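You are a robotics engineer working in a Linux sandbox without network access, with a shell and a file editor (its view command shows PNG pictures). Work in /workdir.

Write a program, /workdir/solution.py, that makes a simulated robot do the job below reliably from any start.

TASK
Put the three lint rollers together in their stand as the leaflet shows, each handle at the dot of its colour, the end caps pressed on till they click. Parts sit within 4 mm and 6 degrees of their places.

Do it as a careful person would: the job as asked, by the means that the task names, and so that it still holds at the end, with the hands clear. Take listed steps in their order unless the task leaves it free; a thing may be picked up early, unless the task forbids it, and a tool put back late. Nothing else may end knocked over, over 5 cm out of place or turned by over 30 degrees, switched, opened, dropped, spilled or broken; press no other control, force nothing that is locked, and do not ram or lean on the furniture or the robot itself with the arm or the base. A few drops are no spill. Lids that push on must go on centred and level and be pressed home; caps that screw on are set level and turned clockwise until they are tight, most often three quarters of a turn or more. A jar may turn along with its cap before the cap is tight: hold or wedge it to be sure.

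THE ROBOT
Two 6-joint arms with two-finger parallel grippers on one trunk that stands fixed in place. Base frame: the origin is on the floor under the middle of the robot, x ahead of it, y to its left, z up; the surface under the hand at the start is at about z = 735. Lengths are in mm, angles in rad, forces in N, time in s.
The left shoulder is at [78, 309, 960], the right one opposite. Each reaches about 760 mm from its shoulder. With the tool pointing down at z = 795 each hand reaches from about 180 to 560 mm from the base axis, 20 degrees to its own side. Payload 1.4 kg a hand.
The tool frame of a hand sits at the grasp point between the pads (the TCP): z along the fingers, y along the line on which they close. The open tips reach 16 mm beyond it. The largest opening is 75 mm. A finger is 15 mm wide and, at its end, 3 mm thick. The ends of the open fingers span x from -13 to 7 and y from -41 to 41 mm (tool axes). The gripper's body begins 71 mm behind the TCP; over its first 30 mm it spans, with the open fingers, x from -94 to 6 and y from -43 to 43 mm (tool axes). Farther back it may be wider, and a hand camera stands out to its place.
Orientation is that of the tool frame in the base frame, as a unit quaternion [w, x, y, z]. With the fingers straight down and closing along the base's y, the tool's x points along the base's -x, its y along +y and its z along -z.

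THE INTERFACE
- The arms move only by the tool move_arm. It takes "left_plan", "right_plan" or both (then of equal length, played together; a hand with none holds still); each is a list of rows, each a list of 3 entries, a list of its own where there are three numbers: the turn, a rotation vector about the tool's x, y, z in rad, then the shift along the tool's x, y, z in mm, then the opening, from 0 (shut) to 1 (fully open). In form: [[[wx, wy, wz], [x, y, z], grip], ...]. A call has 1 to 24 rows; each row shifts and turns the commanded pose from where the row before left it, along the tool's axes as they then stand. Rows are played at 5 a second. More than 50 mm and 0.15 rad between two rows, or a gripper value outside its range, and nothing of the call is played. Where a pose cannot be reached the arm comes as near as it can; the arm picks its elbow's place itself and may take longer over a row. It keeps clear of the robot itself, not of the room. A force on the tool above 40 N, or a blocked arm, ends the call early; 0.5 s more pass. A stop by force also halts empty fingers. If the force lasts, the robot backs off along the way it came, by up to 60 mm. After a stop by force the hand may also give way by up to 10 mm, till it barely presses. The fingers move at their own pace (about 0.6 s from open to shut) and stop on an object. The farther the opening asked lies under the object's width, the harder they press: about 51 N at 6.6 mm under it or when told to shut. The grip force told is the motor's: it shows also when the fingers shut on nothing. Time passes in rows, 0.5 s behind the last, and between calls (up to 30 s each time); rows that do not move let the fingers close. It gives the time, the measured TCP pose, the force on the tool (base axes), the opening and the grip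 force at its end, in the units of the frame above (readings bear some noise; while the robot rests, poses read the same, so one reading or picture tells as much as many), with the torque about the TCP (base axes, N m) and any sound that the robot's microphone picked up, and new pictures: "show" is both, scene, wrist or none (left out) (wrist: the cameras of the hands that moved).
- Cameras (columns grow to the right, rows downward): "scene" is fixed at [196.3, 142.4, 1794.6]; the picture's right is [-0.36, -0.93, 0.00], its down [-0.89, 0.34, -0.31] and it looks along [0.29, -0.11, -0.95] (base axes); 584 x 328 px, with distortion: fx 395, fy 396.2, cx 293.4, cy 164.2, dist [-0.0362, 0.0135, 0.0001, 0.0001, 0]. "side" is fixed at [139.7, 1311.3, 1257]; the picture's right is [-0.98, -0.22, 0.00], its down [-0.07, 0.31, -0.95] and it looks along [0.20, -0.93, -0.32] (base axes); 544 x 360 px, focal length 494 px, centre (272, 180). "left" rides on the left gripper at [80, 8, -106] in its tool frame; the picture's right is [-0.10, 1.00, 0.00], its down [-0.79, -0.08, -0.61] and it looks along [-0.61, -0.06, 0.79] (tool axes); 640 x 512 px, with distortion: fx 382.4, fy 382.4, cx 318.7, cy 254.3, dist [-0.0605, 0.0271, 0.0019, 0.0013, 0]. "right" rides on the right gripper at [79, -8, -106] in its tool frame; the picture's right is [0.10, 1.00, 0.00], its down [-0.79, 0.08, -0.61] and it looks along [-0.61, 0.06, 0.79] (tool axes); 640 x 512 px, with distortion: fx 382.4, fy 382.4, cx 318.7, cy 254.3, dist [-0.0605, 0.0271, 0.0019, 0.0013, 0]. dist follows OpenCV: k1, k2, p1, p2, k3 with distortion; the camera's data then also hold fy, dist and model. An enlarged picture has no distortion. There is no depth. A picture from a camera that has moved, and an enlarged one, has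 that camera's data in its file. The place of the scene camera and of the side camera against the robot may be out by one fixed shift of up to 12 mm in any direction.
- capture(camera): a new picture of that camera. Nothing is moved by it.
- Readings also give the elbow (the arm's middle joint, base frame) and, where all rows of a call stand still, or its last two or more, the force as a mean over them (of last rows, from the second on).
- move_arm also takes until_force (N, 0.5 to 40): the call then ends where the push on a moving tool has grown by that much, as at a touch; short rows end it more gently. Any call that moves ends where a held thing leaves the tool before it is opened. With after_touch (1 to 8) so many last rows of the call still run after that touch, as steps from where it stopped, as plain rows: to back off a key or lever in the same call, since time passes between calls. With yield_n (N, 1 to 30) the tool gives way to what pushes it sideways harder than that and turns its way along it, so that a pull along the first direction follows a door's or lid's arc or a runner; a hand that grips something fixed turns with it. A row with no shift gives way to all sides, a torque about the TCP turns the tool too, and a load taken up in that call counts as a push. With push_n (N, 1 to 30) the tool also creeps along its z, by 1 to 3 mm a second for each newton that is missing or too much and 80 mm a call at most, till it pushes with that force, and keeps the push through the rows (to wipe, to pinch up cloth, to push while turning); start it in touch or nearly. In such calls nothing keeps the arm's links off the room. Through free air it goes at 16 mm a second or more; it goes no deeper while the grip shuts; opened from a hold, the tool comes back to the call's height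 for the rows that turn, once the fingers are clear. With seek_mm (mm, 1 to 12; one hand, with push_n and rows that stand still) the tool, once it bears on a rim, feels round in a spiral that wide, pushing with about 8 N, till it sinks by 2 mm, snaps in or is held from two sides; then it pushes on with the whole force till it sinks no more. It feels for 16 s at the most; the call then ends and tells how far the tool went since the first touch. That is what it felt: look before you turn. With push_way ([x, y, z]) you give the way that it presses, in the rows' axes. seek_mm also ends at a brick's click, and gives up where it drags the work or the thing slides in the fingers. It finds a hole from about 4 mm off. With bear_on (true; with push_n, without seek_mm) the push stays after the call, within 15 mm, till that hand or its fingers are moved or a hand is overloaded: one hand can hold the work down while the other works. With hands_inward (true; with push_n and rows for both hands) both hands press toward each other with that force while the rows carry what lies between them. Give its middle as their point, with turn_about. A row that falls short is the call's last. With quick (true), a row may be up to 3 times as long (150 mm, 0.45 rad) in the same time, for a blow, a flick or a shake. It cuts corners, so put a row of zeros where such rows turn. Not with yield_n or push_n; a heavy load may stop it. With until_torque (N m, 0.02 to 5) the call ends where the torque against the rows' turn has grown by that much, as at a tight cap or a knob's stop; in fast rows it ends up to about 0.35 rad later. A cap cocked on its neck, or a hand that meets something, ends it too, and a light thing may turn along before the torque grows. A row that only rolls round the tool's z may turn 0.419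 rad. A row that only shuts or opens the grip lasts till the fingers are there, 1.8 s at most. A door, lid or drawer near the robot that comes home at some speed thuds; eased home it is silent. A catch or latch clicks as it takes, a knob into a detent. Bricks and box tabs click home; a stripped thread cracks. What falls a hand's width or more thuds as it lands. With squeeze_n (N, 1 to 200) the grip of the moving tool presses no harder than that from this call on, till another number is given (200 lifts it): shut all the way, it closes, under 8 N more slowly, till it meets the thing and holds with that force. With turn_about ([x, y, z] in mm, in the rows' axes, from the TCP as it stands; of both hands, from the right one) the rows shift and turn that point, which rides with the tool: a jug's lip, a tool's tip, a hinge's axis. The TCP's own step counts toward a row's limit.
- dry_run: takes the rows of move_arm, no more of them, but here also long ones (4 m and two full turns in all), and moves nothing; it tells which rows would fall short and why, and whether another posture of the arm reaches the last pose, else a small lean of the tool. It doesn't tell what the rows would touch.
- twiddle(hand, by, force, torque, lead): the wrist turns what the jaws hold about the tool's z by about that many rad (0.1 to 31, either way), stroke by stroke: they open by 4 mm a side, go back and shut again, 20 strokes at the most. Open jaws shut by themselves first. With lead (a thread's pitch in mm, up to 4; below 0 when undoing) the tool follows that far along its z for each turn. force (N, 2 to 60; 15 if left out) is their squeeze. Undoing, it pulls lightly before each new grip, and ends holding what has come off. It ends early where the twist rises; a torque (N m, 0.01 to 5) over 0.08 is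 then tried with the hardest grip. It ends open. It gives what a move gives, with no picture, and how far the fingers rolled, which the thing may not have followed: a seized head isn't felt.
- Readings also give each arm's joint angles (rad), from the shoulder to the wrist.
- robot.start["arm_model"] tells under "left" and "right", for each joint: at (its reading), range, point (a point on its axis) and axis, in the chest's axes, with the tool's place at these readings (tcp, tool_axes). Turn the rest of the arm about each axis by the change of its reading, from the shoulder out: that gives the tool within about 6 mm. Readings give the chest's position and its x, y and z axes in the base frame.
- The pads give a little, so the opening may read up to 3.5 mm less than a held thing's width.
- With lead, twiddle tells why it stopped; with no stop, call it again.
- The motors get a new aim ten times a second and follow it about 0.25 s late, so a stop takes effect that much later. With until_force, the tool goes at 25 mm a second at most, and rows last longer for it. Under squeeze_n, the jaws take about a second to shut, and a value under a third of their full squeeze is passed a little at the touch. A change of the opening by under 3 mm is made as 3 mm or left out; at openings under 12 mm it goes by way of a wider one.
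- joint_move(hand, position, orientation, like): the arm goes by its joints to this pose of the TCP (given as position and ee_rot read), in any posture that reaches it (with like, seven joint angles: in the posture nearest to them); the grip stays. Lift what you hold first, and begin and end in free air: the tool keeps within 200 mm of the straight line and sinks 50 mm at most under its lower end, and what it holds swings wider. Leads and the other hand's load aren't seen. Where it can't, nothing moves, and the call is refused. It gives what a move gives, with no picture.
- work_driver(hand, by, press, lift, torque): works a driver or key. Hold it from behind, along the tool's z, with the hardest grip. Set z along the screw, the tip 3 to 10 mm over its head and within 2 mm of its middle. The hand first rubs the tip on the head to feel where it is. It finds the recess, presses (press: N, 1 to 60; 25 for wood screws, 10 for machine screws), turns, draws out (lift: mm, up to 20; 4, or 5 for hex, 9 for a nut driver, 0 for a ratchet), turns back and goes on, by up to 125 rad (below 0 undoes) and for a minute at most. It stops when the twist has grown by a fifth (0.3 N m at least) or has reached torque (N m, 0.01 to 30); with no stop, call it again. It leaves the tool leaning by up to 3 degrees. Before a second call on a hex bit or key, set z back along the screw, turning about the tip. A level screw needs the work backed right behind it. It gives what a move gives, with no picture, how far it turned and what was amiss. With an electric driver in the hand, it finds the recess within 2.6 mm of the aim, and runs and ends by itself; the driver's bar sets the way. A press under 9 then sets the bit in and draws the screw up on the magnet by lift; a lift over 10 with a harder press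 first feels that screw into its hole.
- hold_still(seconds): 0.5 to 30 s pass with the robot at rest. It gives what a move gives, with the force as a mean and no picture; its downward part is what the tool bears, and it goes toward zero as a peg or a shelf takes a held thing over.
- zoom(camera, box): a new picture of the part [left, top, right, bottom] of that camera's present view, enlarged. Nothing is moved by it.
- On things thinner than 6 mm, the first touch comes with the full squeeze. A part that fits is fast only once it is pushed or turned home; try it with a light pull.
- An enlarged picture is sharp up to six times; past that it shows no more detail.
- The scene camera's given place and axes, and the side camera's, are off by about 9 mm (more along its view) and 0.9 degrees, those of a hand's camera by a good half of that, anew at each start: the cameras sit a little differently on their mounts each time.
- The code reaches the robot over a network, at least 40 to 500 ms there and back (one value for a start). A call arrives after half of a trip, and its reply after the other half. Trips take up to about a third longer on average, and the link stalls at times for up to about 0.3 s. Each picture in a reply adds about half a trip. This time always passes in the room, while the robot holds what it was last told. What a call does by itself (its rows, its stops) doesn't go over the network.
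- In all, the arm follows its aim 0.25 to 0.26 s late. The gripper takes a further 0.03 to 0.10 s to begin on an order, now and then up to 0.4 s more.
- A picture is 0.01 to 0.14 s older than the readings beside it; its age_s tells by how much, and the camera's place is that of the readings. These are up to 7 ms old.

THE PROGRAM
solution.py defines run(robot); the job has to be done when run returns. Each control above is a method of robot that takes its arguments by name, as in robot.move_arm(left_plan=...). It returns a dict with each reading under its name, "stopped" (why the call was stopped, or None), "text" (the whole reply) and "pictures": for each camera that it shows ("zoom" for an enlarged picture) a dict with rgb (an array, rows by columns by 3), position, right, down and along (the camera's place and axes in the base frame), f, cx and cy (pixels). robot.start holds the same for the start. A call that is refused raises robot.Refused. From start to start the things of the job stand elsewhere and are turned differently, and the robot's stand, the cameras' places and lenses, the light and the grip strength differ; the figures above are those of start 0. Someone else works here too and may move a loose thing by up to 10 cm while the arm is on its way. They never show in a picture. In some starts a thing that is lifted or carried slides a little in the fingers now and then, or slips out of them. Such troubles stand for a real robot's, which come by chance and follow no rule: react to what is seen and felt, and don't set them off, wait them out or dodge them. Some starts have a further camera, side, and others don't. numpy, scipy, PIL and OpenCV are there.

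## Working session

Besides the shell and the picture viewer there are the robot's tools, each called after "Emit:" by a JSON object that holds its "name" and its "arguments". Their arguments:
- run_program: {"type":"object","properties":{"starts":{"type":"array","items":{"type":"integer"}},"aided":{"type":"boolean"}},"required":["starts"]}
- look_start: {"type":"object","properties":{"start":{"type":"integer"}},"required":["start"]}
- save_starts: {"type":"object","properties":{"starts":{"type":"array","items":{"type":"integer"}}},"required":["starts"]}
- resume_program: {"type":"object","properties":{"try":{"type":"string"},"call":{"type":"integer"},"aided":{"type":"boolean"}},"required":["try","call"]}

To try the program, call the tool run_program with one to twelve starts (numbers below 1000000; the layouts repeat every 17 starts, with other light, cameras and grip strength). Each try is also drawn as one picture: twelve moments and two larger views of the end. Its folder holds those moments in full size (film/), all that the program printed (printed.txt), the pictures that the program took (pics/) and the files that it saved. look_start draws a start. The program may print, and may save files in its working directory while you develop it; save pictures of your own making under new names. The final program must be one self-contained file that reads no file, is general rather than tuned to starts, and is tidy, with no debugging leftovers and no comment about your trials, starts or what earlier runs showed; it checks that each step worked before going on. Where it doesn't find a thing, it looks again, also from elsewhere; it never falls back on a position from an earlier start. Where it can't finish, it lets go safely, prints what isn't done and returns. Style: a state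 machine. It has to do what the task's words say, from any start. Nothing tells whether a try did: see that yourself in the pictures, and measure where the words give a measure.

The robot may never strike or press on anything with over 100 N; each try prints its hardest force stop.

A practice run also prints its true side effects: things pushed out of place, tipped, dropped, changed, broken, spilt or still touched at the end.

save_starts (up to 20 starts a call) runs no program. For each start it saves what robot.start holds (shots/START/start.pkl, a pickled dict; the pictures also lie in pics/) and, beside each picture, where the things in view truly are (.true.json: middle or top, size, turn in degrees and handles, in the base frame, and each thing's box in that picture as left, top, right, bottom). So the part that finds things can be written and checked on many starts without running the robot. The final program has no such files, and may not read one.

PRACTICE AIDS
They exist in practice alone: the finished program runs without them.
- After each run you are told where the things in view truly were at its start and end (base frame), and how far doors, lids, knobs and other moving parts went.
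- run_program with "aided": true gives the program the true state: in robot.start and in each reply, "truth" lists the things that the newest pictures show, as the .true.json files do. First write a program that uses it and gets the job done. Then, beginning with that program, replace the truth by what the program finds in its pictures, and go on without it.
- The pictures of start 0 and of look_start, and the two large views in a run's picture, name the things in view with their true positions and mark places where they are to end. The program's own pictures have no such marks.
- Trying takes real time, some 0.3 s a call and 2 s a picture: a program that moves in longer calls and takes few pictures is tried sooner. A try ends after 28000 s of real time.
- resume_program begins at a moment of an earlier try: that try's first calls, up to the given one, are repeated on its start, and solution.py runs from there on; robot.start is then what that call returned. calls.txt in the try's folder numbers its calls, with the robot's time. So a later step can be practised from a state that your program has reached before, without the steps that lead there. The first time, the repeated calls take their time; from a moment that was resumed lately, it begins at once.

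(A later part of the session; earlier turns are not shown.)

```bash
cd /workdir; cat src/g_job.py
```

```text
# ---------------------------------------------------------------- the job

class Job:
    """The state machine. Each state is a method that returns the next one; a Trouble leads to recover."""

    PATIENCE = 10    # failures after which a part is given up

    def __init__(self, robot):
        self.rig = Rig(robot)
        self.stand, self.leaflet = self.rig.parts[:2]
        self.rollers = [[], [], []]
        self.arm, self.part, self.socket, self.plan = self.rig.arms[0], None, None, NO_PLAN
        self.turn = None
        self.clicked = False
        self.troubles = self.attempts = 0

    def run(self, state):
        while state:
            try:
                state = state()
            except (Trouble, self.rig.robot.Refused) as trouble:
                print("Trouble:", trouble)
                self.troubles += 1
                state = self.recover if self.troubles < 45 else self.give_up

    # ---- what is known

    @property
    def kind(self):
        return KINDS[self.part.kind]

    def planner(self):
        return Planner(self.rig, self.part, self.place)

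    def loose(self, kind):
        return [part for part in self.rig.parts if part.kind == kind and not any(part in roller for roller in self.rollers)]

    def socket_of(self, handle):
        """The socket whose dot has the handle's colour."""
        handles = [part for part in self.rig.parts if part.kind == "handle" and part.tints is not None]
        tints = np.array([part.tints.mean(0) for part in handles])
        orders = itertools.permutations(range(3), len(handles))
        return min(orders, key=lambda order: np.abs(tints - self.stand.tints[list(order)]).sum())[handles.index(handle)]

    def place(self, height):
        """The upright pose of the present part at this height over its support's foot."""
        T = self.stand.pose @ shift(SOCKET_XS[self.socket], SOCKET_Y, height)
        if self.part.kind != "handle":
            T[:3, 3] = apply(self.rollers[self.socket][0].pose, (0, 0, height))
        return T

    def height(self):
        """How high the part's underside is over its support's foot."""
        return (self.part.pose - self.place(0))[2, 3]

    def built(self):
        return [self.stand] + sum(self.rollers, [])

    def mount(self, part, doubt=0):
        """Takes the part to sit in its place on the present roller."""
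        seat = KINDS[part.kind].seat
        if part.kind == "handle":
            part.parent, part.T = self.stand, shift(SOCKET_XS[self.socket], SOCKET_Y, seat)
        else:
            part.parent, part.T = self.rollers[self.socket][0], shift(z=seat)
        part.lost = False
        self.rig.filter.forget(part.at, part.slack() + doubt)

    def holding(self):
        return self.arm.held is not None and -4 < self.arm.opening - self.kind.width < 3

    def check_hold(self):
        if not self.holding():
            raise Trouble(f"the {self.part.kind} has slipped out of the fingers")

    def look(self, others=()):
        """Follows these things and the held part in a picture from the hand."""
        rig, arm, part = self.rig, self.arm, self.part
        self.check_hold()
        view = rig.capture(arm)
        seen = [rig.see(view, arm.camera, other) for other in others]
        if rig.see(view, arm.camera, part) is False and not self.find_in_hand(view, range(-40, 41, 10)):
            raise Trouble(f"the {part.kind} is not seen in the fingers")
        return seen

    def find_in_hand(self, view, angles):
        """Finds a part that has turned or slid between the fingers."""
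        rig, arm, part = self.rig, self.arm, self.part
        before, fits = part.T, []
        pivot = shift(*apply(before, apply(inv(before), PIVOT) * UP))
        for angle in angles:
            part.T = pivot @ pose(rot([0, angle * DEG, 0])) @ inv(pivot) @ before
            doubt = part.about(arm.pose @ pivot, (4, 0.7, 4), (2, 5, 2)) + spread((0, 0, 8), (0, 0, 10))
            fits.append(Fit(view, rig.visible(view, arm.camera, part), inv(arm.camera.pose) @ part.pose, doubt))
        fit = max(fits, key=lambda fit: fit.good * (fit.count * fit.share - 0.3 * fit.surprise))
        part.T = arm.camera.T @ fit.T if fit.good else before
        if fit.good:
            rig.filter.forget(part.at, fit.cov)
            rig.take_in(arm.camera, part, fit)
        return fit.good

    def let_go(self):
        """Opens the fingers and draws them back."""
        rig, arm, part = self.rig, self.arm, self.part
        rig.set_opening(arm, self.kind.width + 16)
        rig.filter.attach(part, rig.world)
        arm.held = None
        rig.back_off(arm, -60 * arm.pose[:3, 2])

    # ---- states: finding and choosing

    def survey(self):
        """Takes stock from above, with the arms out of the way."""
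        rig = self.rig
        for arm in rig.arms:
            rig.park(arm)
        view = rig.overview(box(np.arange(*AREA[0], 20), np.arange(*AREA[1], 20), (TABLE, TABLE + 80)))
        for part in rig.parts:
            if not part.lost and part.parent is rig.world and part is not self.leaflet:
                part.lost = rig.see(view, rig.scene, part) is False
        for part in rig.parts:
            if part.lost:
                rig.find(rig.whole_scene() if part is self.leaflet else view, rig.scene, part)
        if not any(arm.calibrated for arm in rig.arms):
            rig.see_slab(rig.whole_scene())
        rig.note_clutter(view)
        return self.choose

    def search(self):
        """Looks for what is not seen from above with the cameras of the hands, for the stand before all else."""
        rig = self.rig
        wanted = [self.stand] if self.stand.lost else [part for part in rig.parts[2:] if part.lost and not part.sought]
        spots = box((300, 450, 600), (-200, 0, 200, 380, 530), [TABLE])
        for spot in sorted(spots, key=lambda spot: np.linalg.norm(spot - wanted[0].middle)):
            self.arm = arm = rig.arms[int(spot[1] < 0)]
            if not (arm.calibrated or self.stand.lost):
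                return self.calibrate
            rig.park(rig.other(arm))
            arm.grip = 1.0
            if rig.vantage(arm, spot, 380, (0, 20, -20)[int(wanted[0].failures / 2) % 3]):
                view = rig.capture(arm)
                for part in wanted:
                    if part.lost:
                        rig.find(view, arm.camera, part)
                if not any(part.lost for part in wanted):
                    return self.choose
        for part in wanted:
            part.sought, part.failures = part.lost, part.failures + 2 * part.lost
        return self.survey if self.stand.failures < self.PATIENCE else self.give_up

    def choose(self):
        """Picks the next part in the leaflet's order, and plans how to move it."""
        rig = self.rig
        if self.arm.held:
            return self.bring if self.attempts < 2 and self.plan.rest is None and not self.stand.lost else self.put_back
        if self.stand.lost or any(part.lost and not part.sought for part in rig.parts[2:]):
            return self.search
        for step, kind in enumerate(STEPS):
            parts = [part for part in self.loose(kind) if part.failures < self.PATIENCE]
            sockets = [socket for socket, roller in enumerate(self.rollers) if len(roller) == step]
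            if parts and sockets:
                break
        else:
            return self.inspect
        if self.part not in parts or self.plan.rest is None or self.part.lost:
            self.part = min(parts, key=lambda part: (part.lost, part.failures, np.linalg.norm(part.middle - self.stand.middle)))
        if self.part.lost:
            self.part.sought = False
            return self.search
        self.socket = self.socket_of(self.part) if kind == "handle" else sockets[0]
        self.plan = self.planner().plan()
        if self.plan.merit == -np.inf:
            raise Trouble(f"there is no way to take a {kind}")
        self.arm = self.plan.arm
        rig.park(rig.other(self.arm))
        return self.fetch if self.arm.calibrated else self.calibrate

    def calibrate(self):
        """Learns the errors of the arm and its camera from the fingers and the stand."""
        rig, arm, seen = self.rig, self.arm, 0
        rig.park(rig.other(arm))
        arm.grip = 1.0
        for distance, turn in ((420, 0), (340, 15), (340, -15), (480, 10), (380, -25)):
            if rig.vantage(arm, self.stand.middle, distance, turn) and rig.look(arm, [self.stand], fingers=True)[self.stand]:
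                rig.look(arm, rig.parts[2:])
                seen += 1
            if seen == 2:
                arm.calibrated = True
                return self.choose
        self.stand.lost = True
        raise Trouble("the hand's camera does not find the stand")

    # ---- states: taking

    def fetch(self):
        """Closes in on the part, looking at each stage, and pinches it."""
        rig, arm, part, kind = self.rig, self.arm, self.part, self.kind
        hold, axis = self.plan.hold, part.pose[:3, 2]
        low = apply(part.pose @ hold, TIP)[2] < TABLE + 25
        pad = TIP if low else PAD

        def confirm(others=(), **options):
            if rig.look(arm, [part, *others], **options)[part] is False:
                rig.miss(part)
                raise Trouble(f"a {part.kind} is not where it was")
            if part.pose[:3, 2] @ axis < 0:
                raise Trouble(f"a {part.kind} lies the other way round")

        arm.grip = self.plan.opening / OPEN
        if not part.upright and rig.vantage(arm, part.middle, 280):
            confirm(other for other in self.loose("handle") if other is not part)
        rig.travel(arm, arm.reach(part.pose @ hold @ shift(z=-65)))
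        confirm(fingers=True)
        rig.slide(arm, part.pose @ hold @ shift(z=-25), step=15)
        confirm(still=not part.upright)    # the fingers' shadow across a rod looks like its end
        rig.slide(arm, shift(z=3 * low) @ part.pose @ hold, step=5)
        for _ in range(3):
            target = apply(part.pose @ hold, pad)
            rig.settle(arm, pad, target, (1.5, 1.5, 1.2) if low else (2.5, 2.5, 4))
            confirm(still=not part.upright)
            if np.linalg.norm(apply(part.pose @ hold, pad) - target) < 1.5:
                break
        pivoting = not part.upright and self.plan.rest is None
        if pivoting:
            self.pinch_lightly()
        else:
            rig.set_opening(arm, 0, rows=6, squeeze_n=kind.squeeze)
        if not -4 < arm.opening - kind.width < 3:
            raise Trouble(f"the fingers did not close on the {part.kind}")
        rig.filter.attach(part, arm)
        arm.held, self.clicked, self.attempts = part, False, 0
        part.T = shift(y=-apply(part.T, apply(hold, pad) * UP)[1]) @ part.T
        rig.filter.loosen(part.at, part.about(arm.pose, (1, 0.5, 1), (1.5, 1, 2)))
        return self.raise_handle if pivoting else self.lift

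    def squeeze(self):
        """Four readings of the grip force."""
        return [self.arm.squeeze] + [self.rig.rest(self.arm).squeeze for _ in range(3)]

    def pinch_lightly(self):
        """Takes the rod's end so lightly that it can turn between the fingers."""
        rig, arm = self.rig, self.arm
        for tries in range(16):
            rig.set_opening(arm, 14, squeeze_n=200)
            rig.set_opening(arm, arm.light_gap, rows=5)
            forces = self.squeeze()
            say('   pinch', arm.light_gap, arm.opening, forces)
            if min(forces) > 0.8 and -0.5 < np.mean(forces) - arm.light_force < 0.5 + 0.07 * tries:
                return
            arm.light_gap += 0.15 * np.sign(np.mean(forces) - arm.light_force)
        arm.light_gap = Arm.light_gap
        raise Trouble("no light hold on the rod")

    def raise_handle(self):
        """Lifts the rod's end, so that the handle's weight turns it between the fingers; then grips it and turns it upright."""
        rig, arm, part = self.rig, self.arm, self.part
        start, hold, way = arm.q, part.T, self.planner().raising(arm, arm.pose, part.pose, 0.05)
        if not way:
            self.let_go()
            raise Trouble("a handle cannot be raised where it lies")
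        raising, hanging, standing = way
        rig.follow(arm, raising, step=12, rest=1)
        part.T = hanging
        rig.filter.forget(part.at, part.about(arm.pose @ shift(*PIVOT), (2, 0.5, 2), (1.5, 5, 2)) + spread((0, 0, 3), (0, 0, 4)))
        hangs = rig.look(arm, [part])[part] and pitch_of(inv(part.T)) < pitch_of(inv(hanging)) + 16
        if not hangs and np.mean(self.squeeze()) > 1.2:
            rig.follow(arm, raising[-2::-1] + [start], step=12, rest=1)
            part.T, arm.light_force = hold, max(arm.light_force - 0.3, 1.5)
            self.let_go()
            raise Trouble("a handle did not turn between the fingers")
        rig.set_opening(arm, 0, rows=5, squeeze_n=200)
        rig.filter.loosen(part.at, part.about(arm.pose @ shift(*PIVOT), (1, 0.5, 1), (1.5, 3, 2)) + spread(0, (0, 0, 3)))
        self.plan = self.plan._replace(rest=part.pose)
        if not self.holding():
            arm.light_force = min(arm.light_force + 0.25, 2.7)
        self.check_hold()
        rig.follow(arm, standing, step=12, rest=1)
        return self.stand_handle

    def stand_handle(self):
        """Sees, also from above, how the handle hangs, and corrects that till it would stand by itself."""
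        rig, arm, part = self.rig, self.arm, self.part
        self.look()
        for _ in range(3):
            rig.filter.loosen(part.at, part.about(arm.pose @ shift(*PIVOT), 0.3, (0.3, 1.5, 0.3)))
            rig.see(rig.overview(apply(part.pose, part.shape.points)), rig.scene, part)
            watch(rig, part.middle, 3)
            rest = resting(part.shape, turn_onto(part.pose[:3, 2], UP) @ part.pose[:3, :3], part.middle[:2])
            tools = [shift(z=height) @ rest @ inv(part.T) for height in (10, -2)]
            if min(arm.margin(arm.solve(tool)) for tool in tools) < 0.03:
                rest = resting(part.shape, part.pose[:3, :3], part.middle[:2])
            if angle_between(part.pose[:3, 2], rest[:3, 2]) < 1.5 * DEG:
                break
            rig.slide(arm, tools[0], step=8, rest=1)
        self.plan = self.plan._replace(rest=rest)
        return self.release

    def lift(self):
        """Lifts the part a little, and puts it down again if it has slid far in the fingers."""
        rest, hold = self.part.pose, self.part.T
        self.rig.slide(self.arm, shift(z=35) @ self.arm.pose, step=15)
        self.look()
        if np.linalg.norm((self.part.T - hold)[:3, 3]) > 15 and self.part.upright:
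            self.plan = self.plan._replace(rest=rest)
        return self.bring if self.plan.rest is None else self.set_down

    # ---- states: putting

    def set_down(self):
        """Carries the part to its place on the table, where it can be taken anew."""
        self.rig.travel(self.arm, self.arm.reach(shift(z=30) @ self.plan.rest @ inv(self.part.T)))
        self.part.failures += 0.5
        if self.part.kind == "handle" and self.plan.rest[2, 2] > 0.9:
            return self.stand_handle
        self.look()
        return self.release

    def release(self):
        """Lowers the part onto the table, lets go, and sees how it has come to rest."""
        rig, arm, part, rest = self.rig, self.arm, self.part, self.plan.rest
        self.check_hold()
        rig.slide(arm, shift(z=-1.5) @ rest @ inv(part.T), step=5)
        watch(rig, part.middle, 3)
        self.let_go()
        axis = UP * np.round(rest[2, 2]) if abs(rest[2, 2]) > 0.5 else rest[:3, 2] * (1, 1, abs(rest[2, 2]) < 0.12)
        part.T = resting(part.shape, turn_onto(part.pose[:3, 2], axis) @ part.pose[:3, :3], part.middle[:2])
        rig.filter.forget(part.at, part.on_table(2 + 25 * angle_between(rest[:3, 2], axis), 3))
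        if rig.look(arm, [part])[part] is False:
            part.lost = True
            raise Trouble(f"the {part.kind} is not where it was put")
        return self.choose

    def put_back(self):
        """Gets rid of a part that cannot be fitted as it is held."""
        planner, grasps = self.planner(), [Plan(np.inf, self.arm, inv(self.part.T))]
        plans = (plan for tilt in (*self.kind.tilts, 180) for plan in planner.carries(grasps, tilt) if plan.merit > -np.inf)
        self.plan = next(plans, NO_PLAN)
        if self.plan.rest is None:
            raise Trouble(f"there is no place to put the {self.part.kind} down")
        return self.set_down

    def tool_for(self, height):
        """The tool's pose that holds the part upright at this height over its support's foot."""
        return turned(self.part, self.place(height), self.turn * DEG) @ inv(self.part.T)

    def bring(self):
        """Carries the part to above its support, and sees that the stand is still there."""
        rig, arm, kind = self.rig, self.arm, self.kind
        merit, self.turn = self.planner().put_on(arm, inv(self.part.T))
        if merit == -np.inf:
            return self.put_back
        stops = [self.tool_for(kind.mouth + 32)]
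        if self.part.kind == "handle":
            tool = self.tool_for(kind.mouth + 55)
            back = max(0, 3.2 * np.arccos(-tool[2, 2]) / DEG - 45) * unit(tool[:3, 0] * (1, 1, 0))
            stops[:0] = [T for T in (shift(*share * back) @ tool for share in (1, 0.7, 0.4)) if rig.suits(arm, T, 20)][:1]
        for tool in stops:
            rig.travel(arm, arm.reach(tool))
            seen = self.look(self.built())
            if seen.count(False) > seen.count(True):
                self.stand.lost = True
                raise Trouble("the stand is not where it was")
        return self.insert

    def insert(self):
        """Lines the part up and feeds it on. Where it meets a rim instead, that tells its height, and it is tried again."""
        rig, arm, part, kind = self.rig, self.arm, self.part, self.kind
        roller = self.rollers[self.socket]
        for aside in ((0, 0), (0, 0), (1.8, 0), (-1.8, 0), (0, 1.5), (0, -1.5), (3.5, 0), (-3.5, 0)):
            aside = shift(*aside @ unit(arm.pose[:3, :2].T * (1, 1, 0)))
            rig.slide(arm, self.tool_for(kind.mouth + 17))
            self.look(self.built())
            foot, drift = part.T[:3, 3], arm.levers(part.T[:3, 3])[:, 1]
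            rig.slide(arm, shift(*(9 * drift / drift[2])) @ aside @ self.tool_for(kind.mouth - 1), step=4)
            self.look(self.built())
            target = (aside @ self.place(kind.mouth - kind.bevel))[:3, 3]
            within = 0.5 + 0.1 * kind.bevel
            settled = rig.settle(arm, foot, target, (within, within, 1), along_shoulder=True)
            if settled:
                watch(rig, part.pose[:3, 3], 6)
                rig.nudge(arm, np.eye(6)[1] * (kind.mouth - 11 - self.height()) / drift[2])
                watch(rig, part.pose[:3, 3], 6)
            if not roller and 1.5 < kind.mouth - self.height() < 6:
                rig.push_down(arm, foot, 10)
                watch(rig, part.pose[:3, 3], 6)
            if self.height() < kind.mouth - 4 - kind.bevel / 2 and np.linalg.norm((part.pose - self.place(0))[:2, 3]) < 8:
                return self.press if part.kind == "cap" else self.seat
            if roller and self.height() < kind.mouth + 6 and settled:
                self.look(other for other in self.built() if other not in roller)
                touching = shift(z=kind.mouth - self.height()) @ part.pose
                rig.filter.observe(roller[0], part, inv(roller[0].pose) @ touching, np.diag([0, 0, 5, 0, 0, 0]))
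                watch(rig, part.pose[:3, 3], 6)
                self.mount(roller[0])
            if not settled:
                rig.travel(arm, arm.reach(self.tool_for(kind.mouth + 20)))
        self.attempts += 1
        raise Trouble(f"the {part.kind} does not go on")

    def press(self):
        """Presses the cap down, harder each time, till it clicks."""
        rig, arm = self.rig, self.arm
        for force in (10, 15, 19, 23, 26, 29, 32, 34):
            rig.sounds.clear()
            rig.push_down(arm, self.part.T[:3, 3], force)
            say('   push', force, rig.sounds)
            watch(rig, self.part.pose[:3, 3], 6)
            if rig.sounds[-1:] == ["snap"]:
                self.clicked = True
                return self.seat
            if not self.holding() or abs(self.height() - self.kind.seat - 2) > 7:
                break
        raise Trouble("the cap does not click")

    def seat(self):
        """Lowers the part home and lets go."""
        rig, arm, part = self.rig, self.arm, self.part
        if part.kind != "cap":
            home = self.place(self.kind.seat - 5)
            home[:2, 3] = apply(self.stand.pose, (SOCKET_XS[self.socket], SOCKET_Y, 0))[:2]
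            rig.slide(arm, turned(part, home, self.turn * DEG) @ inv(part.T), step=6)
        watch(rig, part.pose[:3, 3] + 40 * UP, 6)
        self.let_go()
        return self.check

    # ---- states: checking

    def sits(self, part):
        """Whether the hand's camera sees the part at its height on the present roller, or at least nothing against that."""
        rig, arm, verdicts = self.rig, self.arm, []
        self.mount(part, spread((0.5, 0.5, 5), 1))
        for distance, turn in ((300, 0), (260, 20), (260, -20)):
            if rig.vantage(arm, self.stand.middle + 70 * UP, distance, turn):
                verdicts.append(rig.look(arm, [other for other in self.built() if other is not part] + [part])[part])
                if verdicts[-1]:
                    say('   sits', part.T[2, 3] - KINDS[part.kind].seat)
                    return abs(part.T[2, 3] - KINDS[part.kind].seat) < 4
        return False not in verdicts

    def check(self):
        """Makes sure that the part has come to rest in its place."""
        rig, part, roller = self.rig, self.part, self.rollers[self.socket]
        if roller:
            self.mount(roller[0])
        sits = self.sits(part)
        if sits and (part.kind != "cap" or (self.clicked and rig.sounds[-1:] != ["pop"])):
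            self.mount(part)
            roller.append(part)
            return self.choose
        rig.filter.attach(part, rig.world)
        part.lost, part.failures = not sits, part.failures + 1
        return self.choose if sits else self.survey

    def inspect(self):
        """Looks once more at the top part of each roller, and takes up the work again where one is amiss."""
        for self.socket, roller in enumerate(self.rollers):
            if roller and not self.sits(roller[-1]):
                part = roller.pop()
                self.rig.filter.attach(part, self.rig.world)
                part.lost, part.failures = True, part.failures + 1
                return self.survey
        return self.finish

    def recover(self):
        """Gets the hand clear after a step that failed."""
        rig, arm, part = self.rig, self.arm, self.part
        if part is None:
            return self.survey
        part.failures += 1
        self.attempts += 1
        over = arm.held and self.socket is not None and np.linalg.norm((part.pose - self.place(0))[:2, 3]) < 25
        if self.holding():
            rig.back_off(arm, UP * (max(0, self.kind.mouth + 25 - self.height()) if over else 25))
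            return self.survey
        if arm.held:
            rig.filter.attach(part, rig.world)
            arm.held, part.lost = None, True
        elif arm.opening < self.kind.width + 9 and arm.pose[2, 3] < TABLE + 200:
            rig.set_opening(arm, self.kind.width + 12)
        rig.back_off(arm, -50 * arm.pose[:3, 2])
        return self.check if over else self.survey

    def give_up(self):
        """Puts down what is held, as well as it can."""
        with contextlib.suppress(Trouble, self.rig.robot.Refused):
            if self.holding() and self.put_back() == self.set_down:
                state = self.set_down
                while self.arm.held:
                    state = state()
        return self.finish

    def finish(self):
        """Takes the hands clear and tells what is left to do."""
        for arm in self.rig.arms:
            with contextlib.suppress(Trouble, self.rig.robot.Refused):
                self.rig.park(arm)
        missing = [f"{kind} of roller {k + 1}" for k, roller in enumerate(self.rollers) for kind in STEPS[len(roller):]]
        print("Not done: " + ", ".join(missing) if missing else "All three rollers are together in their stand.")


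def run(robot):
    job = Job(robot)
    job.run(job.survey)
```

```bash
cd /workdir; cat src/e_rig.py
```

```text
# ---------------------------------------------------------------- moving and looking

class Trouble(Exception):
    """A step did not work."""


def camera_pose(picture):
    U, _, V = np.linalg.svd(np.column_stack([picture["right"], picture["down"], picture["along"]]))
    return pose(U @ V, picture["position"])


class Rig:
    """The robot, with all that is known about it and about the things on the table."""

    def __init__(self, robot):
        self.robot, self.filter = robot, Filter()
        self.clutter, self.sounds, self.sightings, self.misses = np.zeros((0, 3)), [], [], []
        self.world = self.filter.add(Frame(np.eye(4)), np.zeros((6, 6)))
        self.scene = self.filter.add(Frame(camera_pose(robot.start["pictures"]["scene"])), spread((9, 9, 15), 1))
        self.arms = [Arm("left", 1), Arm("right", -1)]
        for arm in self.arms:
            self.filter.add(arm.parent, spread(8, 0.6))
            self.filter.add(arm, np.diag(Arm.ERRORS ** 2))
        self.parts = [self.filter.add(Part(kind, self.world), np.zeros((6, 6)))
                      for kind in ("stand", "leaflet") + tuple(np.repeat(STEPS, 3))]
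        self.read(robot.start)
        for arm in self.arms:
            arm.aim = arm.nominal(arm.q)
            arm.bracket = inv(arm.aim) @ camera_pose(robot.start["pictures"][arm.name])
            arm.camera = self.filter.add(Frame(arm.bracket, arm), spread((4, 4, 8), 0.7))
            arm.home = self.parking(arm)

    def read(self, reply):
        for arm in self.arms:
            q = np.delete(reply[arm.name + "_joint angles"], 2)
            place = arm.nominal(q)[:3, 3]
            J = np.array([arm.nominal(q + d)[:3, 3] - place for d in 3e-4 * np.eye(6)]).T
            q += 3e-4 * J.T @ np.linalg.solve(J @ J.T + 0.1 ** 2 * np.eye(3), reply[arm.name + "_position"] - place)
            if arm.q is not None and np.abs(q - arm.q).max() > 1.5e-3:
                moved = np.abs(q - arm.q)
                arm.play = np.clip(arm.play + (q - arm.q) / 3e-3, -1, 1)
                self.filter.forget(slice(arm.at.start, arm.at.start + 6), np.diag(Arm.ERRORS[:6] ** 2))
                self.filter.loosen(slice(arm.at.start + 6, arm.at.start + 12), np.diag(moved) * (0.1 * DEG) ** 2)
            arm.q, arm.opening = q, reply[arm.name + "_opening"]
            arm.force, arm.squeeze = np.array(reply[arm.name + "_wrist_force"]), reply[arm.name + "_grip_force"]
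            arm.correct(0)
        self.sounds += re.findall(r"[a-z]+", str(reply.get("heard", "")))
        return reply

    def other(self, arm):
        return self.arms[arm is self.arms[0]]

    # ---- moving

    def play(self, arm, poses, **options):
        """Commands these poses, one a row. Tells why that was stopped, if it was."""
        for first in range(0, len(poses), 24):
            rows = []
            for T in poses[first:first + 24]:
                step, arm.aim = untwist(inv(arm.aim) @ T), T
                rows.append([step[3:].tolist(), step[:3].tolist(), arm.grip])
            reply = self.read(self.robot.move_arm(**{arm.name + "_plan": rows}, **options))
            if reply["stopped"] or "out of reach" in reply["text"]:
                arm.aim = arm.nominal(arm.q)
                return reply["stopped"] or "out of reach"
        return None

    def follow(self, arm, path, step=45.0, rest=0, **options):
        """Takes the joints through these angles, leading them against their friction, in rows of at most step mm."""
        poses, command, start = [], arm.inverse(arm.aim), arm.q
        for goal in path:
            arm.way = np.where(np.abs(goal - start) > 0.1 * DEG, np.sign(goal - start), arm.way)
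            if np.abs(start + arm.lead - command).max() > 0.3 * DEG and step < 45:
                poses += arm.steps(command, start + arm.lead, 45)
                command = start + arm.lead
            poses += arm.steps(command, goal + arm.lead, step)
            start, command = goal, goal + arm.lead
        return self.play(arm, poses + poses[-1:] * rest, **options)

    def nudge(self, arm, move, run_up=0.0, step=4.0):
        """Turns some joints by these angles while the others rest in the middle of their friction."""
        goal, driven = arm.q + move, move != 0
        arm.way = np.where(driven, np.sign(move if np.isscalar(run_up) else run_up), arm.way)
        end = goal + np.where(driven, arm.fine_lead, arm.leads.mean(0))
        start = end - move if np.isscalar(run_up) else goal - run_up + arm.leads.mean(0)
        poses = arm.steps(arm.inverse(arm.aim), start, 45)
        return self.play(arm, poses + poses[-1:] + arm.steps(start, end, step))

    def settle(self, arm, point, target, within, along_shoulder=False, tries=10):
        """Brings a point of the tool to within these bounds of the target, with the lightest joints that can.

        With along_shoulder it is enough that turning the shoulder would bring it there.
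        """
        for _ in range(tries):
            J, error = arm.levers(point), target - apply(arm.pose, point)
            rises = J[2] > 0
            if along_shoulder:
                flat = np.eye(3) - np.outer(J[:, 1] / J[2, 1], UP)
                J, error = flat @ J, flat @ error
            J, error = J / np.c_[list(within)], error / within
            if np.linalg.norm(error) < 1:
                return True
            for joints in ([4], [3], [3, 4], [2, 3], [2, 3, 4], [0, 2, 3], [0, 1, 2, 3]):
                move = np.zeros(6)
                move[joints] = np.linalg.solve(J[:, joints].T @ J[:, joints] + 100 * np.eye(len(joints)), J[:, joints].T @ error)
                if np.linalg.norm(error - J @ move) < 0.65 and np.abs(move).max() < 1.0 * DEG:
                    break
            before = arm.q
            if not self.nudge(arm, move, np.where(rises, -1, 1) * (move != 0) * 0.9 * DEG):
                arm.learn(before, move != 0)
        return False

    def push_down(self, arm, point, force):
        """Bears down on what is under a point of the tool, by loading each joint with its share, and eases off."""
        rest = arm.q + arm.leads.mean(0)
        loaded = rest - force * arm.levers(point)[2] / Arm.STIFFNESS
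        down = arm.steps(arm.inverse(arm.aim), loaded, 24)
        return self.play(arm, down + down[-1:] * 3 + arm.steps(loaded, rest, 24))

    def jump(self, arm, q):
        """Goes to these joint angles by an absolute command, which also tells the commanded pose anew."""
        T = arm.nominal(q)
        x, y, z, w = Rotation.from_matrix(T[:3, :3]).as_quat()
        self.read(self.robot.joint_move(hand=arm.name, position=T[:3, 3].tolist(), orientation=[w, x, y, z],
                                        like=np.insert(q, 2, 0).tolist()))
        arm.aim = T

    def set_opening(self, arm, opening, rows=3, **options):
        arm.grip = float(np.clip(opening / OPEN, 0, 1))
        return self.play(arm, [arm.aim] * rows, **options)

    def rest(self, arm):
        self.read(self.robot.hold_still(seconds=0.5))
        return arm

    def obstacles(self, *without):
        parts = [part for part in self.parts if not (part.lost or part in without or part.parent in self.arms)]
        return np.vstack([TRUNK.cloud] + [apply(part.pose, part.shape.cloud) for part in parts])

    @staticmethod
    def clearance(cloud, T, shape):
        """The gap between a shape at the pose T and the table or these points."""
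        return min(shape.gap(cloud, T), apply(T, shape.points)[:, 2].min() - TABLE)

    def room(self, arm, cloud, q, opening):
        """The gap round the hand and its load at these joint angles. The robot guards its trunk by the readings."""
        shapes = [(np.eye(4), hand_shape(round(opening)))] + ([(arm.held.T, arm.held.shape)] if arm.held else [])
        T, read = arm.at_joints(q), arm.nominal(q)
        return min(min(self.clearance(cloud, T @ at, shape), shape.gap(TRUNK.cloud, read @ at) - 4) for at, shape in shapes)

    def suits(self, arm, T, gap):
        """Whether the arm reaches the pose T with ease, and with this gap all round."""
        q = arm.solve(T)
        return arm.margin(q) > 0.1 and self.room(arm, self.obstacles(), q, arm.opening if arm.held else OPEN) > gap

    def route(self, arm, goal):
        """Joint angles that lead to the goal with the hand and its load clear of everything."""
        ends = np.array([arm.pose[:3, 3], arm.at_joints(goal)[:3, 3]])
        apart = np.linalg.norm(self.clutter[:, None] - ends, axis=2).min(1)
        for clutter in (self.clutter, self.clutter[apart > 100]):
            path = self.connect(arm, goal, np.vstack([self.obstacles(), clutter]))
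            if path:
                return path
        raise Trouble(f"no free way for the {arm.name} arm")

    def connect(self, arm, goal, cloud):
        """Grows free paths from both ends, by ever longer random steps, till two of them can be joined."""
        def gap(q):
            return self.room(arm, cloud, q, max(arm.opening, arm.grip * OPEN)), arm.nominal(q)[:3, 3]

        def free(a, b):
            at, length = 0.0, np.abs(b - a) @ (600, 600, 450, 250, 200, 140)
            while at < length:
                room, place = gap(a + (b - a) * at / length)
                if room < min([25] + [end - 2 + 0.15 * np.linalg.norm(place - spot) for end, spot in ends]):
                    return False
                at += max(room, 12)
            return True

        def aside(q, size):
            T = arm.nominal(q)
            inward = unit((arm.mount - T)[:3, 3] * (1, 1, 0))
            move = size * RNG.uniform((0.2, -0.6, -0.4), (1, 1, 0.4)) @ [UP, inward, np.cross(UP, inward)]
            q = arm.inverse(pose(rot(np.cross(UP, inward) * RNG.uniform(-0.5, 1) * size / 400) @ T[:3, :3], T[:3, 3] + move))
            return q if arm.margin(q) > 0.05 else None

        ends, trees = [gap(arm.q), gap(goal)], ([[arm.q]], [[goal]])
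        if free(arm.q, goal):
            return [goal]
        for size, side in itertools.product(np.linspace(40, 220, 120), (0, 1)):
            path = trees[side][RNG.integers(len(trees[side])) * RNG.integers(2)]
            q = aside(path[-1], size)
            if q is not None and free(path[-1], q):
                trees[side].append(path + [q])
                other = max(trees[1 - side], key=lambda other: arm.nominal(other[-1])[2, 3] + RNG.uniform(0, 60))
                if free(q, other[-1]):
                    return (path + [q] + other[::-1])[::1 - 2 * side][1:]
        return None

    def travel(self, arm, goal):
        for _ in range(3):
            with contextlib.suppress(self.robot.Refused):
                self.jump(arm, np.clip(arm.q + arm.lead / 2, Arm.LOW + 0.01, Arm.HIGH - 0.01))
            stopped = self.follow(arm, self.route(arm, goal), rest=1)
            if stopped != "out of reach":
                break
            self.back_off(arm, 10 * UP + 18 * unit((arm.pose - arm.mount)[:3, 3] * (1, 1, 0)))
        if stopped:
            raise Trouble(f"the {arm.name} arm was stopped on its way: {stopped}")

    def slide(self, arm, T, step=10.0, **options):
        """Moves the tool to T on a straight line."""
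        start = arm.pose
        move = untwist(inv(start) @ T)
        count = 1 + int(np.linalg.norm(move * (1, 1, 1, 150, 150, 150)) / 30)
        return self.follow(arm, [arm.reach(start @ twist(move * k / count)) for k in range(1, count + 1)], step, **options)

    def back_off(self, arm, move):
        """Shifts the tool by as much of this move as the arm can reach."""
        for share, inward in itertools.product((1, 0.7, 0.4), (0, 15)):
            T = shift(*(share * move + inward * unit((arm.mount - arm.pose)[:3, 3]))) @ arm.pose
            if arm.margin(arm.solve(T)) > 0.03:
                return self.slide(arm, T, step=15)
        return None

    # ---- looking

    def unhidden(self, view, camera, part):
        """A function that tells which points of the part the camera sees, if the part has the pose T in its frame."""
        others = [(other.shape, inv(other.pose) @ part.pose, 1.2) for other in self.parts if not (other is part or other.lost)]
        others.append((TRUNK, part.pose, 15))
        if camera is self.scene:
            others += [(shape, inv(T) @ part.pose, 10) for arm in self.arms for shape, T in arm.limbs(arm.q)[:2]]
        hands = [(hand_shape(round(arm.opening), camera is self.scene), inv(arm.pose) @ camera.pose)
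                 for arm in self.arms if camera in (self.scene, arm.camera)]

        def sees(T, X):
            seen = view.shows(view.pixels(apply(T, X))) & (apply(T, X)[:, 2] > 30)
            for shape, into, margin in others + [(hand, at @ T, 1.2) for hand, at in hands]:
                if seen.any():
                    seen[seen] = ~shape.hides(apply(into, X[seen]), apply(into, inv(T)[:3, 3]), margin)
            return seen
        return sees

    def visible(self, view, camera, part):
        """The edges of the part that the camera can see, as a function of its pose in the camera's frame."""
        sees = self.unhidden(view, camera, part)

        def edges(T):
            X, D = part.shape.edges(inv(T)[:3, 3])
            seen = sees(T, X)
            return X[seen], D[seen]
        return edges

    def see(self, view, camera, part, still=False):
        """Follows a part, also where it has shifted a little, unless it is taken to be still.

        True: it is seen; False: it is not where it should be; None: the picture does not tell.
        """
        edges, guess = self.visible(view, camera, part), inv(camera.pose) @ part.pose
        doubt, slack = self.filter.doubt(camera, part), part.slack() * (not still)
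        fit = Fit(view, edges, guess, doubt)
        if fit.expected < 30:
            return None
        if not (fit.good and fit.share > 0.8 and fit.support > 0.4 and fit.surprise < 15):
            shifted = Fit(view, edges, guess, doubt + slack)
            better = not fit.good or shifted.share > fit.share + 0.08 or shifted.support > fit.support + 0.3
            enough = shifted.count > (80 if part.kind == "stand" else 25)
            if shifted.good and shifted.share > 0.7 and enough and (better or fit.surprise > 15):
                fit = shifted
                self.filter.loosen(part.at, slack)
            elif not fit.good:
                return None if max(fit.share, shifted.share) > 0.6 else False
        self.take_in(camera, part, fit)
        return True

    def take_in(self, camera, part, fit):
        telling = np.r_[np.ones(5), part.kind not in ROUND]
        self.filter.observe(camera, part, fit.T, fit.info * np.outer(telling, telling), fit.slope * telling)
        if part.kind == "cap" and part.parent is self.world and self.wrong_face(fit.view, camera, part, fit.T):
            part.T = part.T @ pose(DOWN, CAP_HEIGHT * UP)
            self.filter.forget(part.at, part.on_table(10, 5))

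    def wrong_face(self, view, camera, cap, T):
        """Whether a cap shows its dark hole where it should show its plain top, or the other way round."""
        eye = inv(T)[:3, 3]
        face = CAP_HEIGHT * (eye[2] > 0)
        rings = np.vstack([circle(radius, face, 12) for radius in (1.2, 2.4, 3.6, 8.5, 9.5)])
        if abs(unit(eye - face * UP)[2]) < 0.25 or not self.unhidden(view, camera, cap)(T, rings).all():
            return False
        light = view.colours(view.pixels(apply(T, rings))).sum(1)
        return (np.percentile(light[:36], 25) < 0.68 * np.percentile(light[36:], 25)) == (face > 0)

    def see_fingers(self, view, arm):
        """Finds how the camera sits on the hand."""
        fit = Fit(view, lambda T: finger_edges(arm.opening), inv(arm.camera.T), self.filter.doubt(arm.camera, arm))
        if fit.good:
            self.filter.observe(arm.camera, arm, fit.T, fit.info / 2, fit.slope / 2)
        return fit.good

    def see_slab(self, view):
        """Finds how the scene camera sits against the robot."""
        guess = inv(self.scene.pose)
        X, D = SLAB.edges(self.scene.pose[:3, 3])
        seen = view.shows(view.pixels(apply(guess, X))) & ~self.shaded(X)
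        fit = Fit(view, lambda T: (X[seen], D[seen]), guess, 2 * self.filter.doubt(self.scene, self.world))
        if fit.good:
            self.filter.observe(self.scene, self.world, fit.T, fit.info / 4, fit.slope / 4)

    def capture(self, arm):
        """A picture from the hand, taken where the last readings put it."""
        for _ in range(6):
            picture = self.robot.capture(camera=arm.name)["pictures"][arm.name]
            moved = untwist(inv(arm.nominal(arm.q) @ arm.bracket) @ camera_pose(picture))
            if np.linalg.norm(moved[:3]) < 1.3 and np.linalg.norm(moved[3:]) < 0.25 * DEG:
                break
            say('      cap moved',np.round(tw(moved),2))
            self.rest(arm)
        return View(picture)

    def whole_scene(self):
        return View(self.robot.capture(camera="scene")["pictures"]["scene"])

    def look(self, arm, parts, fingers=False, still=False):
        """Follows these parts in a picture from the hand, and tells for each what see tells."""
        view = self.capture(arm)
        if fingers:
            self.see_fingers(view, arm)
        return {part: self.see(view, arm.camera, part, still) for part in parts if not part.lost}

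    def vantage(self, arm, point, distance, turn=0.0):
        """Takes the hand to where its camera sees this point clear of the fingers, if it can."""
        options = []
        for pitch, farther, aside in itertools.product(range(10, 60, 10), (0, 50, 110, 190), (0, -15, 15)):
            R = tool_axes(heading(point - arm.mount[:3, 3]) + (turn + aside) * DEG, pitch * DEG)
            T = pose(R, point - R @ (arm.camera.T[:3, 3] + (distance + farther) * unit(np.array([-0.33, 0, 1]))))
            options.append((abs(pitch - 20) + 0.5 * farther + abs(aside), T))
        for _, T in sorted(options, key=lambda option: option[0]):
            if self.suits(arm, T, 30):
                self.travel(arm, arm.solve(T))
                return True
        return False

    def shaded(self, points, limbs=None):
        """Which of these points the limbs, or else both arms as they stand, hide from the scene camera."""
        eye, limbs = self.scene.pose[:3, 3], limbs or [limb for arm in self.arms for limb in arm.limbs(arm.q)]
        return np.any([shape.hides(apply(inv(T), points), apply(inv(T), eye), 15) for shape, T in limbs], 0)

    def parking(self, arm):
        """The joint angles with the arm aside at which it hides the least of the table."""
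        ground, options = box(np.arange(200, 700, 20), np.arange(-260, 600, 20), [TABLE + 20]), []
        for yaw, radius in ((65, 290), (100, 290), (135, 290), (135, 400)):
            turn = arm.side * yaw * DEG
            q = arm.inverse(pose(tool_axes(turn, 15 * DEG), apply(arm.mount, rot(turn * UP) @ (radius, 0, 45))))
            options.append((self.shaded(ground, arm.limbs(q)).sum() + 0.3 * yaw + 0.1 * radius, q))
        return min(options, key=lambda option: option[0])[1]

    def park(self, arm):
        if np.abs(arm.home - arm.q).max() > 0.05:
            self.travel(arm, arm.home)

    def inland(self, points):
        """How far these points lie inside the box round all places where things were found, which is surely table."""
        places = np.array(self.sightings)[:, :2]
        return np.minimum(points[..., :2] - places.min(0), places.max(0) - points[..., :2]).min(-1)

    def miss(self, part):
        """Notes that a close look did not find the part, so that a thing which only resembles it is passed over."""
        part.lost = True
        self.misses.append(part.middle)

    def vacant(self, part):
        """Whether nothing else stands where the part is taken to be."""
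        cloud = apply(part.pose, part.shape.cloud)
        others = [other for other in self.parts if other.parent is self.world and not other.lost]
        return TRUNK.gap(cloud, np.eye(4)) > -15 and all(
            np.linalg.norm(other.middle - part.middle) > 25 and other.shape.gap(cloud, other.pose) > -6 for other in others)

    def miscoloured(self, view, part, T):
        """Whether a handle lacks the colour of a free dot, or a cap's top or a refill's hole is brighter than the table."""
        stand = self.parts[0]
        if part.kind == "handle" and stand.tints is not None:
            def dot(tints):
                gaps = np.abs(stand.tints - tints.mean(0)).sum(1)
                return gaps.argmin() if gaps.min() < 0.25 else None
            taken = [dot(other.tints) for other in self.parts if other.kind == "handle" and not other.lost]
            return dot(view.tints(T, SWATCHES["handle"])) in taken + [None]
        if part.kind in ("cap", "refill") and abs(part.pose[2, 2]) > 0.9:
            heights = part.shape.points[:, 2]
            top, table = (np.median(view.colours(view.pixels(apply(T, ring)))[:, 0])
                          for ring in (circle(5, heights.max()), circle(32, heights.min())))
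            return top > min(1.12 * table, 235)
        return False

    def find(self, view, camera, part):
        """Searches the table in the picture for a lost part."""
        before, options, known = part.pose, [], part.tints is not None
        for rest in RESTS[part.kind][:None if known else 1]:
            for T in view.remember((part.kind, rest[0]), sweep, camera.pose, part.shape, *rest):
                part.T, part.parent = T, self.world
                if not self.vacant(part) or (known and part.kind == "stand" and T[:3, 0] @ before[:3, 0] < 0):
                    continue
                ray = pose(turn_onto(UP, camera.pose[:3, 3] - part.middle), part.middle)
                depth = np.sqrt(self.filter.doubt(self.world, camera)[2, 2]) + 1
                cov = part.on_table(*SEARCH_DOUBT[part.kind]) + part.about(ray, (0, 0, depth), (1, 1, 0))
                fit = Fit(view, self.visible(view, camera, part), inv(camera.pose) @ T, cov)
                misses = sum(np.linalg.norm(place - part.middle) < 12 for place in self.misses)
                hidden = 1 - fit.expected / len(part.shape.edges(inv(fit.guess)[:3, 3])[0])
                doubts = 0.4 * hidden + 0.06 * misses + 0.3 * self.miscoloured(view, part, fit.T)
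                options.append((fit.good * fit.share - doubts, fit, T))
        merit, fit, part.T = max(options + [(0.68, None, before)], key=lambda option: option[0])
        if fit:
            self.filter.forget(part.at, part.on_table(25, 8))
            self.take_in(camera, part, fit)
            part.lost = part.sought = False
            if part.kind != "leaflet" and not known:
                self.sightings += [part.middle, part.pose[:3, 3]]
            if part.kind == "handle" or not known:
                part.tints = view.tints(fit.T, SWATCHES.get(part.kind, np.zeros((1, 3))))

    def note_clutter(self, view):
        """Takes whatever else shows more than a straight edge on the table to be an obstacle as high as a bottle."""
        field = view.field(1.5).copy()
        for part in self.parts:
            if not part.lost:
                u = view.pixels(apply(inv(self.scene.pose) @ part.pose, part.shape.points)).astype(np.int32)
                outline = cv2.convexHull(u)
                cv2.fillConvexPoly(field, outline, (0, 0))
                cv2.polylines(field, [outline], True, (0, 0), 60)
        strong = (np.linalg.norm(field, axis=-1) > 0.55).astype(np.float32)
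        bent = cv2.blur(strong, (45, 45)) - np.linalg.norm(cv2.blur(unit(field) * strong[..., None], (45, 45)), axis=-1)
        ground = box(np.arange(*AREA[0], 8.0), np.arange(*AREA[1], 8.0), [TABLE])
        u = view.pixels(apply(inv(self.scene.pose), ground))
        ground = ground[(sample(cv2.blur(strong, (13, 13)), u) > 0.12) & (sample(bent, u) > 0.025)]
        ground = ground[~self.shaded(ground)]
        rays = self.scene.pose[:3, 3] - ground
        self.clutter = np.vstack([ground + rays * height / rays[:, 2:] for height in (10, 45, 80)])

    def overview(self, points):
        """One sharp picture from above of all around these points, pieced together from enlargements."""
        plain = View(self.robot.start["pictures"]["scene"])
        u = plain.pixels(apply(inv(self.scene.pose), points))
        u = u[plain.shows(u, 0)]
        scale = np.linalg.norm(self.scene.pose[:3, 3] - points.mean(0)) * 1.5 / plain.f[0]
        tile = plain.size / scale
        corner = np.clip(u.min(0) - 10, 0, plain.size - tile)
        cells = np.unique(((u - corner) // (tile - 6)).astype(int), axis=0)
        f, centre = plain.f[0] * scale, (plain.centre - corner) * scale
        size = tuple(int(n) for n in (cells.max(0) + 1) * (tile - 6) * scale + 30)
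        canvas = np.zeros((size[1], size[0], 3), np.uint8)
        for cell in cells:
            low = np.clip(corner + cell * (tile - 6), 0, plain.size - tile - 1e-3)
            piece = self.robot.zoom(camera="scene", box=np.r_[low, low + tile].tolist())["pictures"]["zoom"]
            k = f / piece["f"]
            M = np.array([[k, 0, centre[0] - k * piece["cx"]], [0, k, centre[1] - k * piece["cy"]]])
            cv2.warpAffine(piece["rgb"], M, size, canvas, cv2.INTER_CUBIC, cv2.BORDER_TRANSPARENT)
        return View({"rgb": canvas, "f": f, "cx": centre[0], "cy": centre[1]})
```

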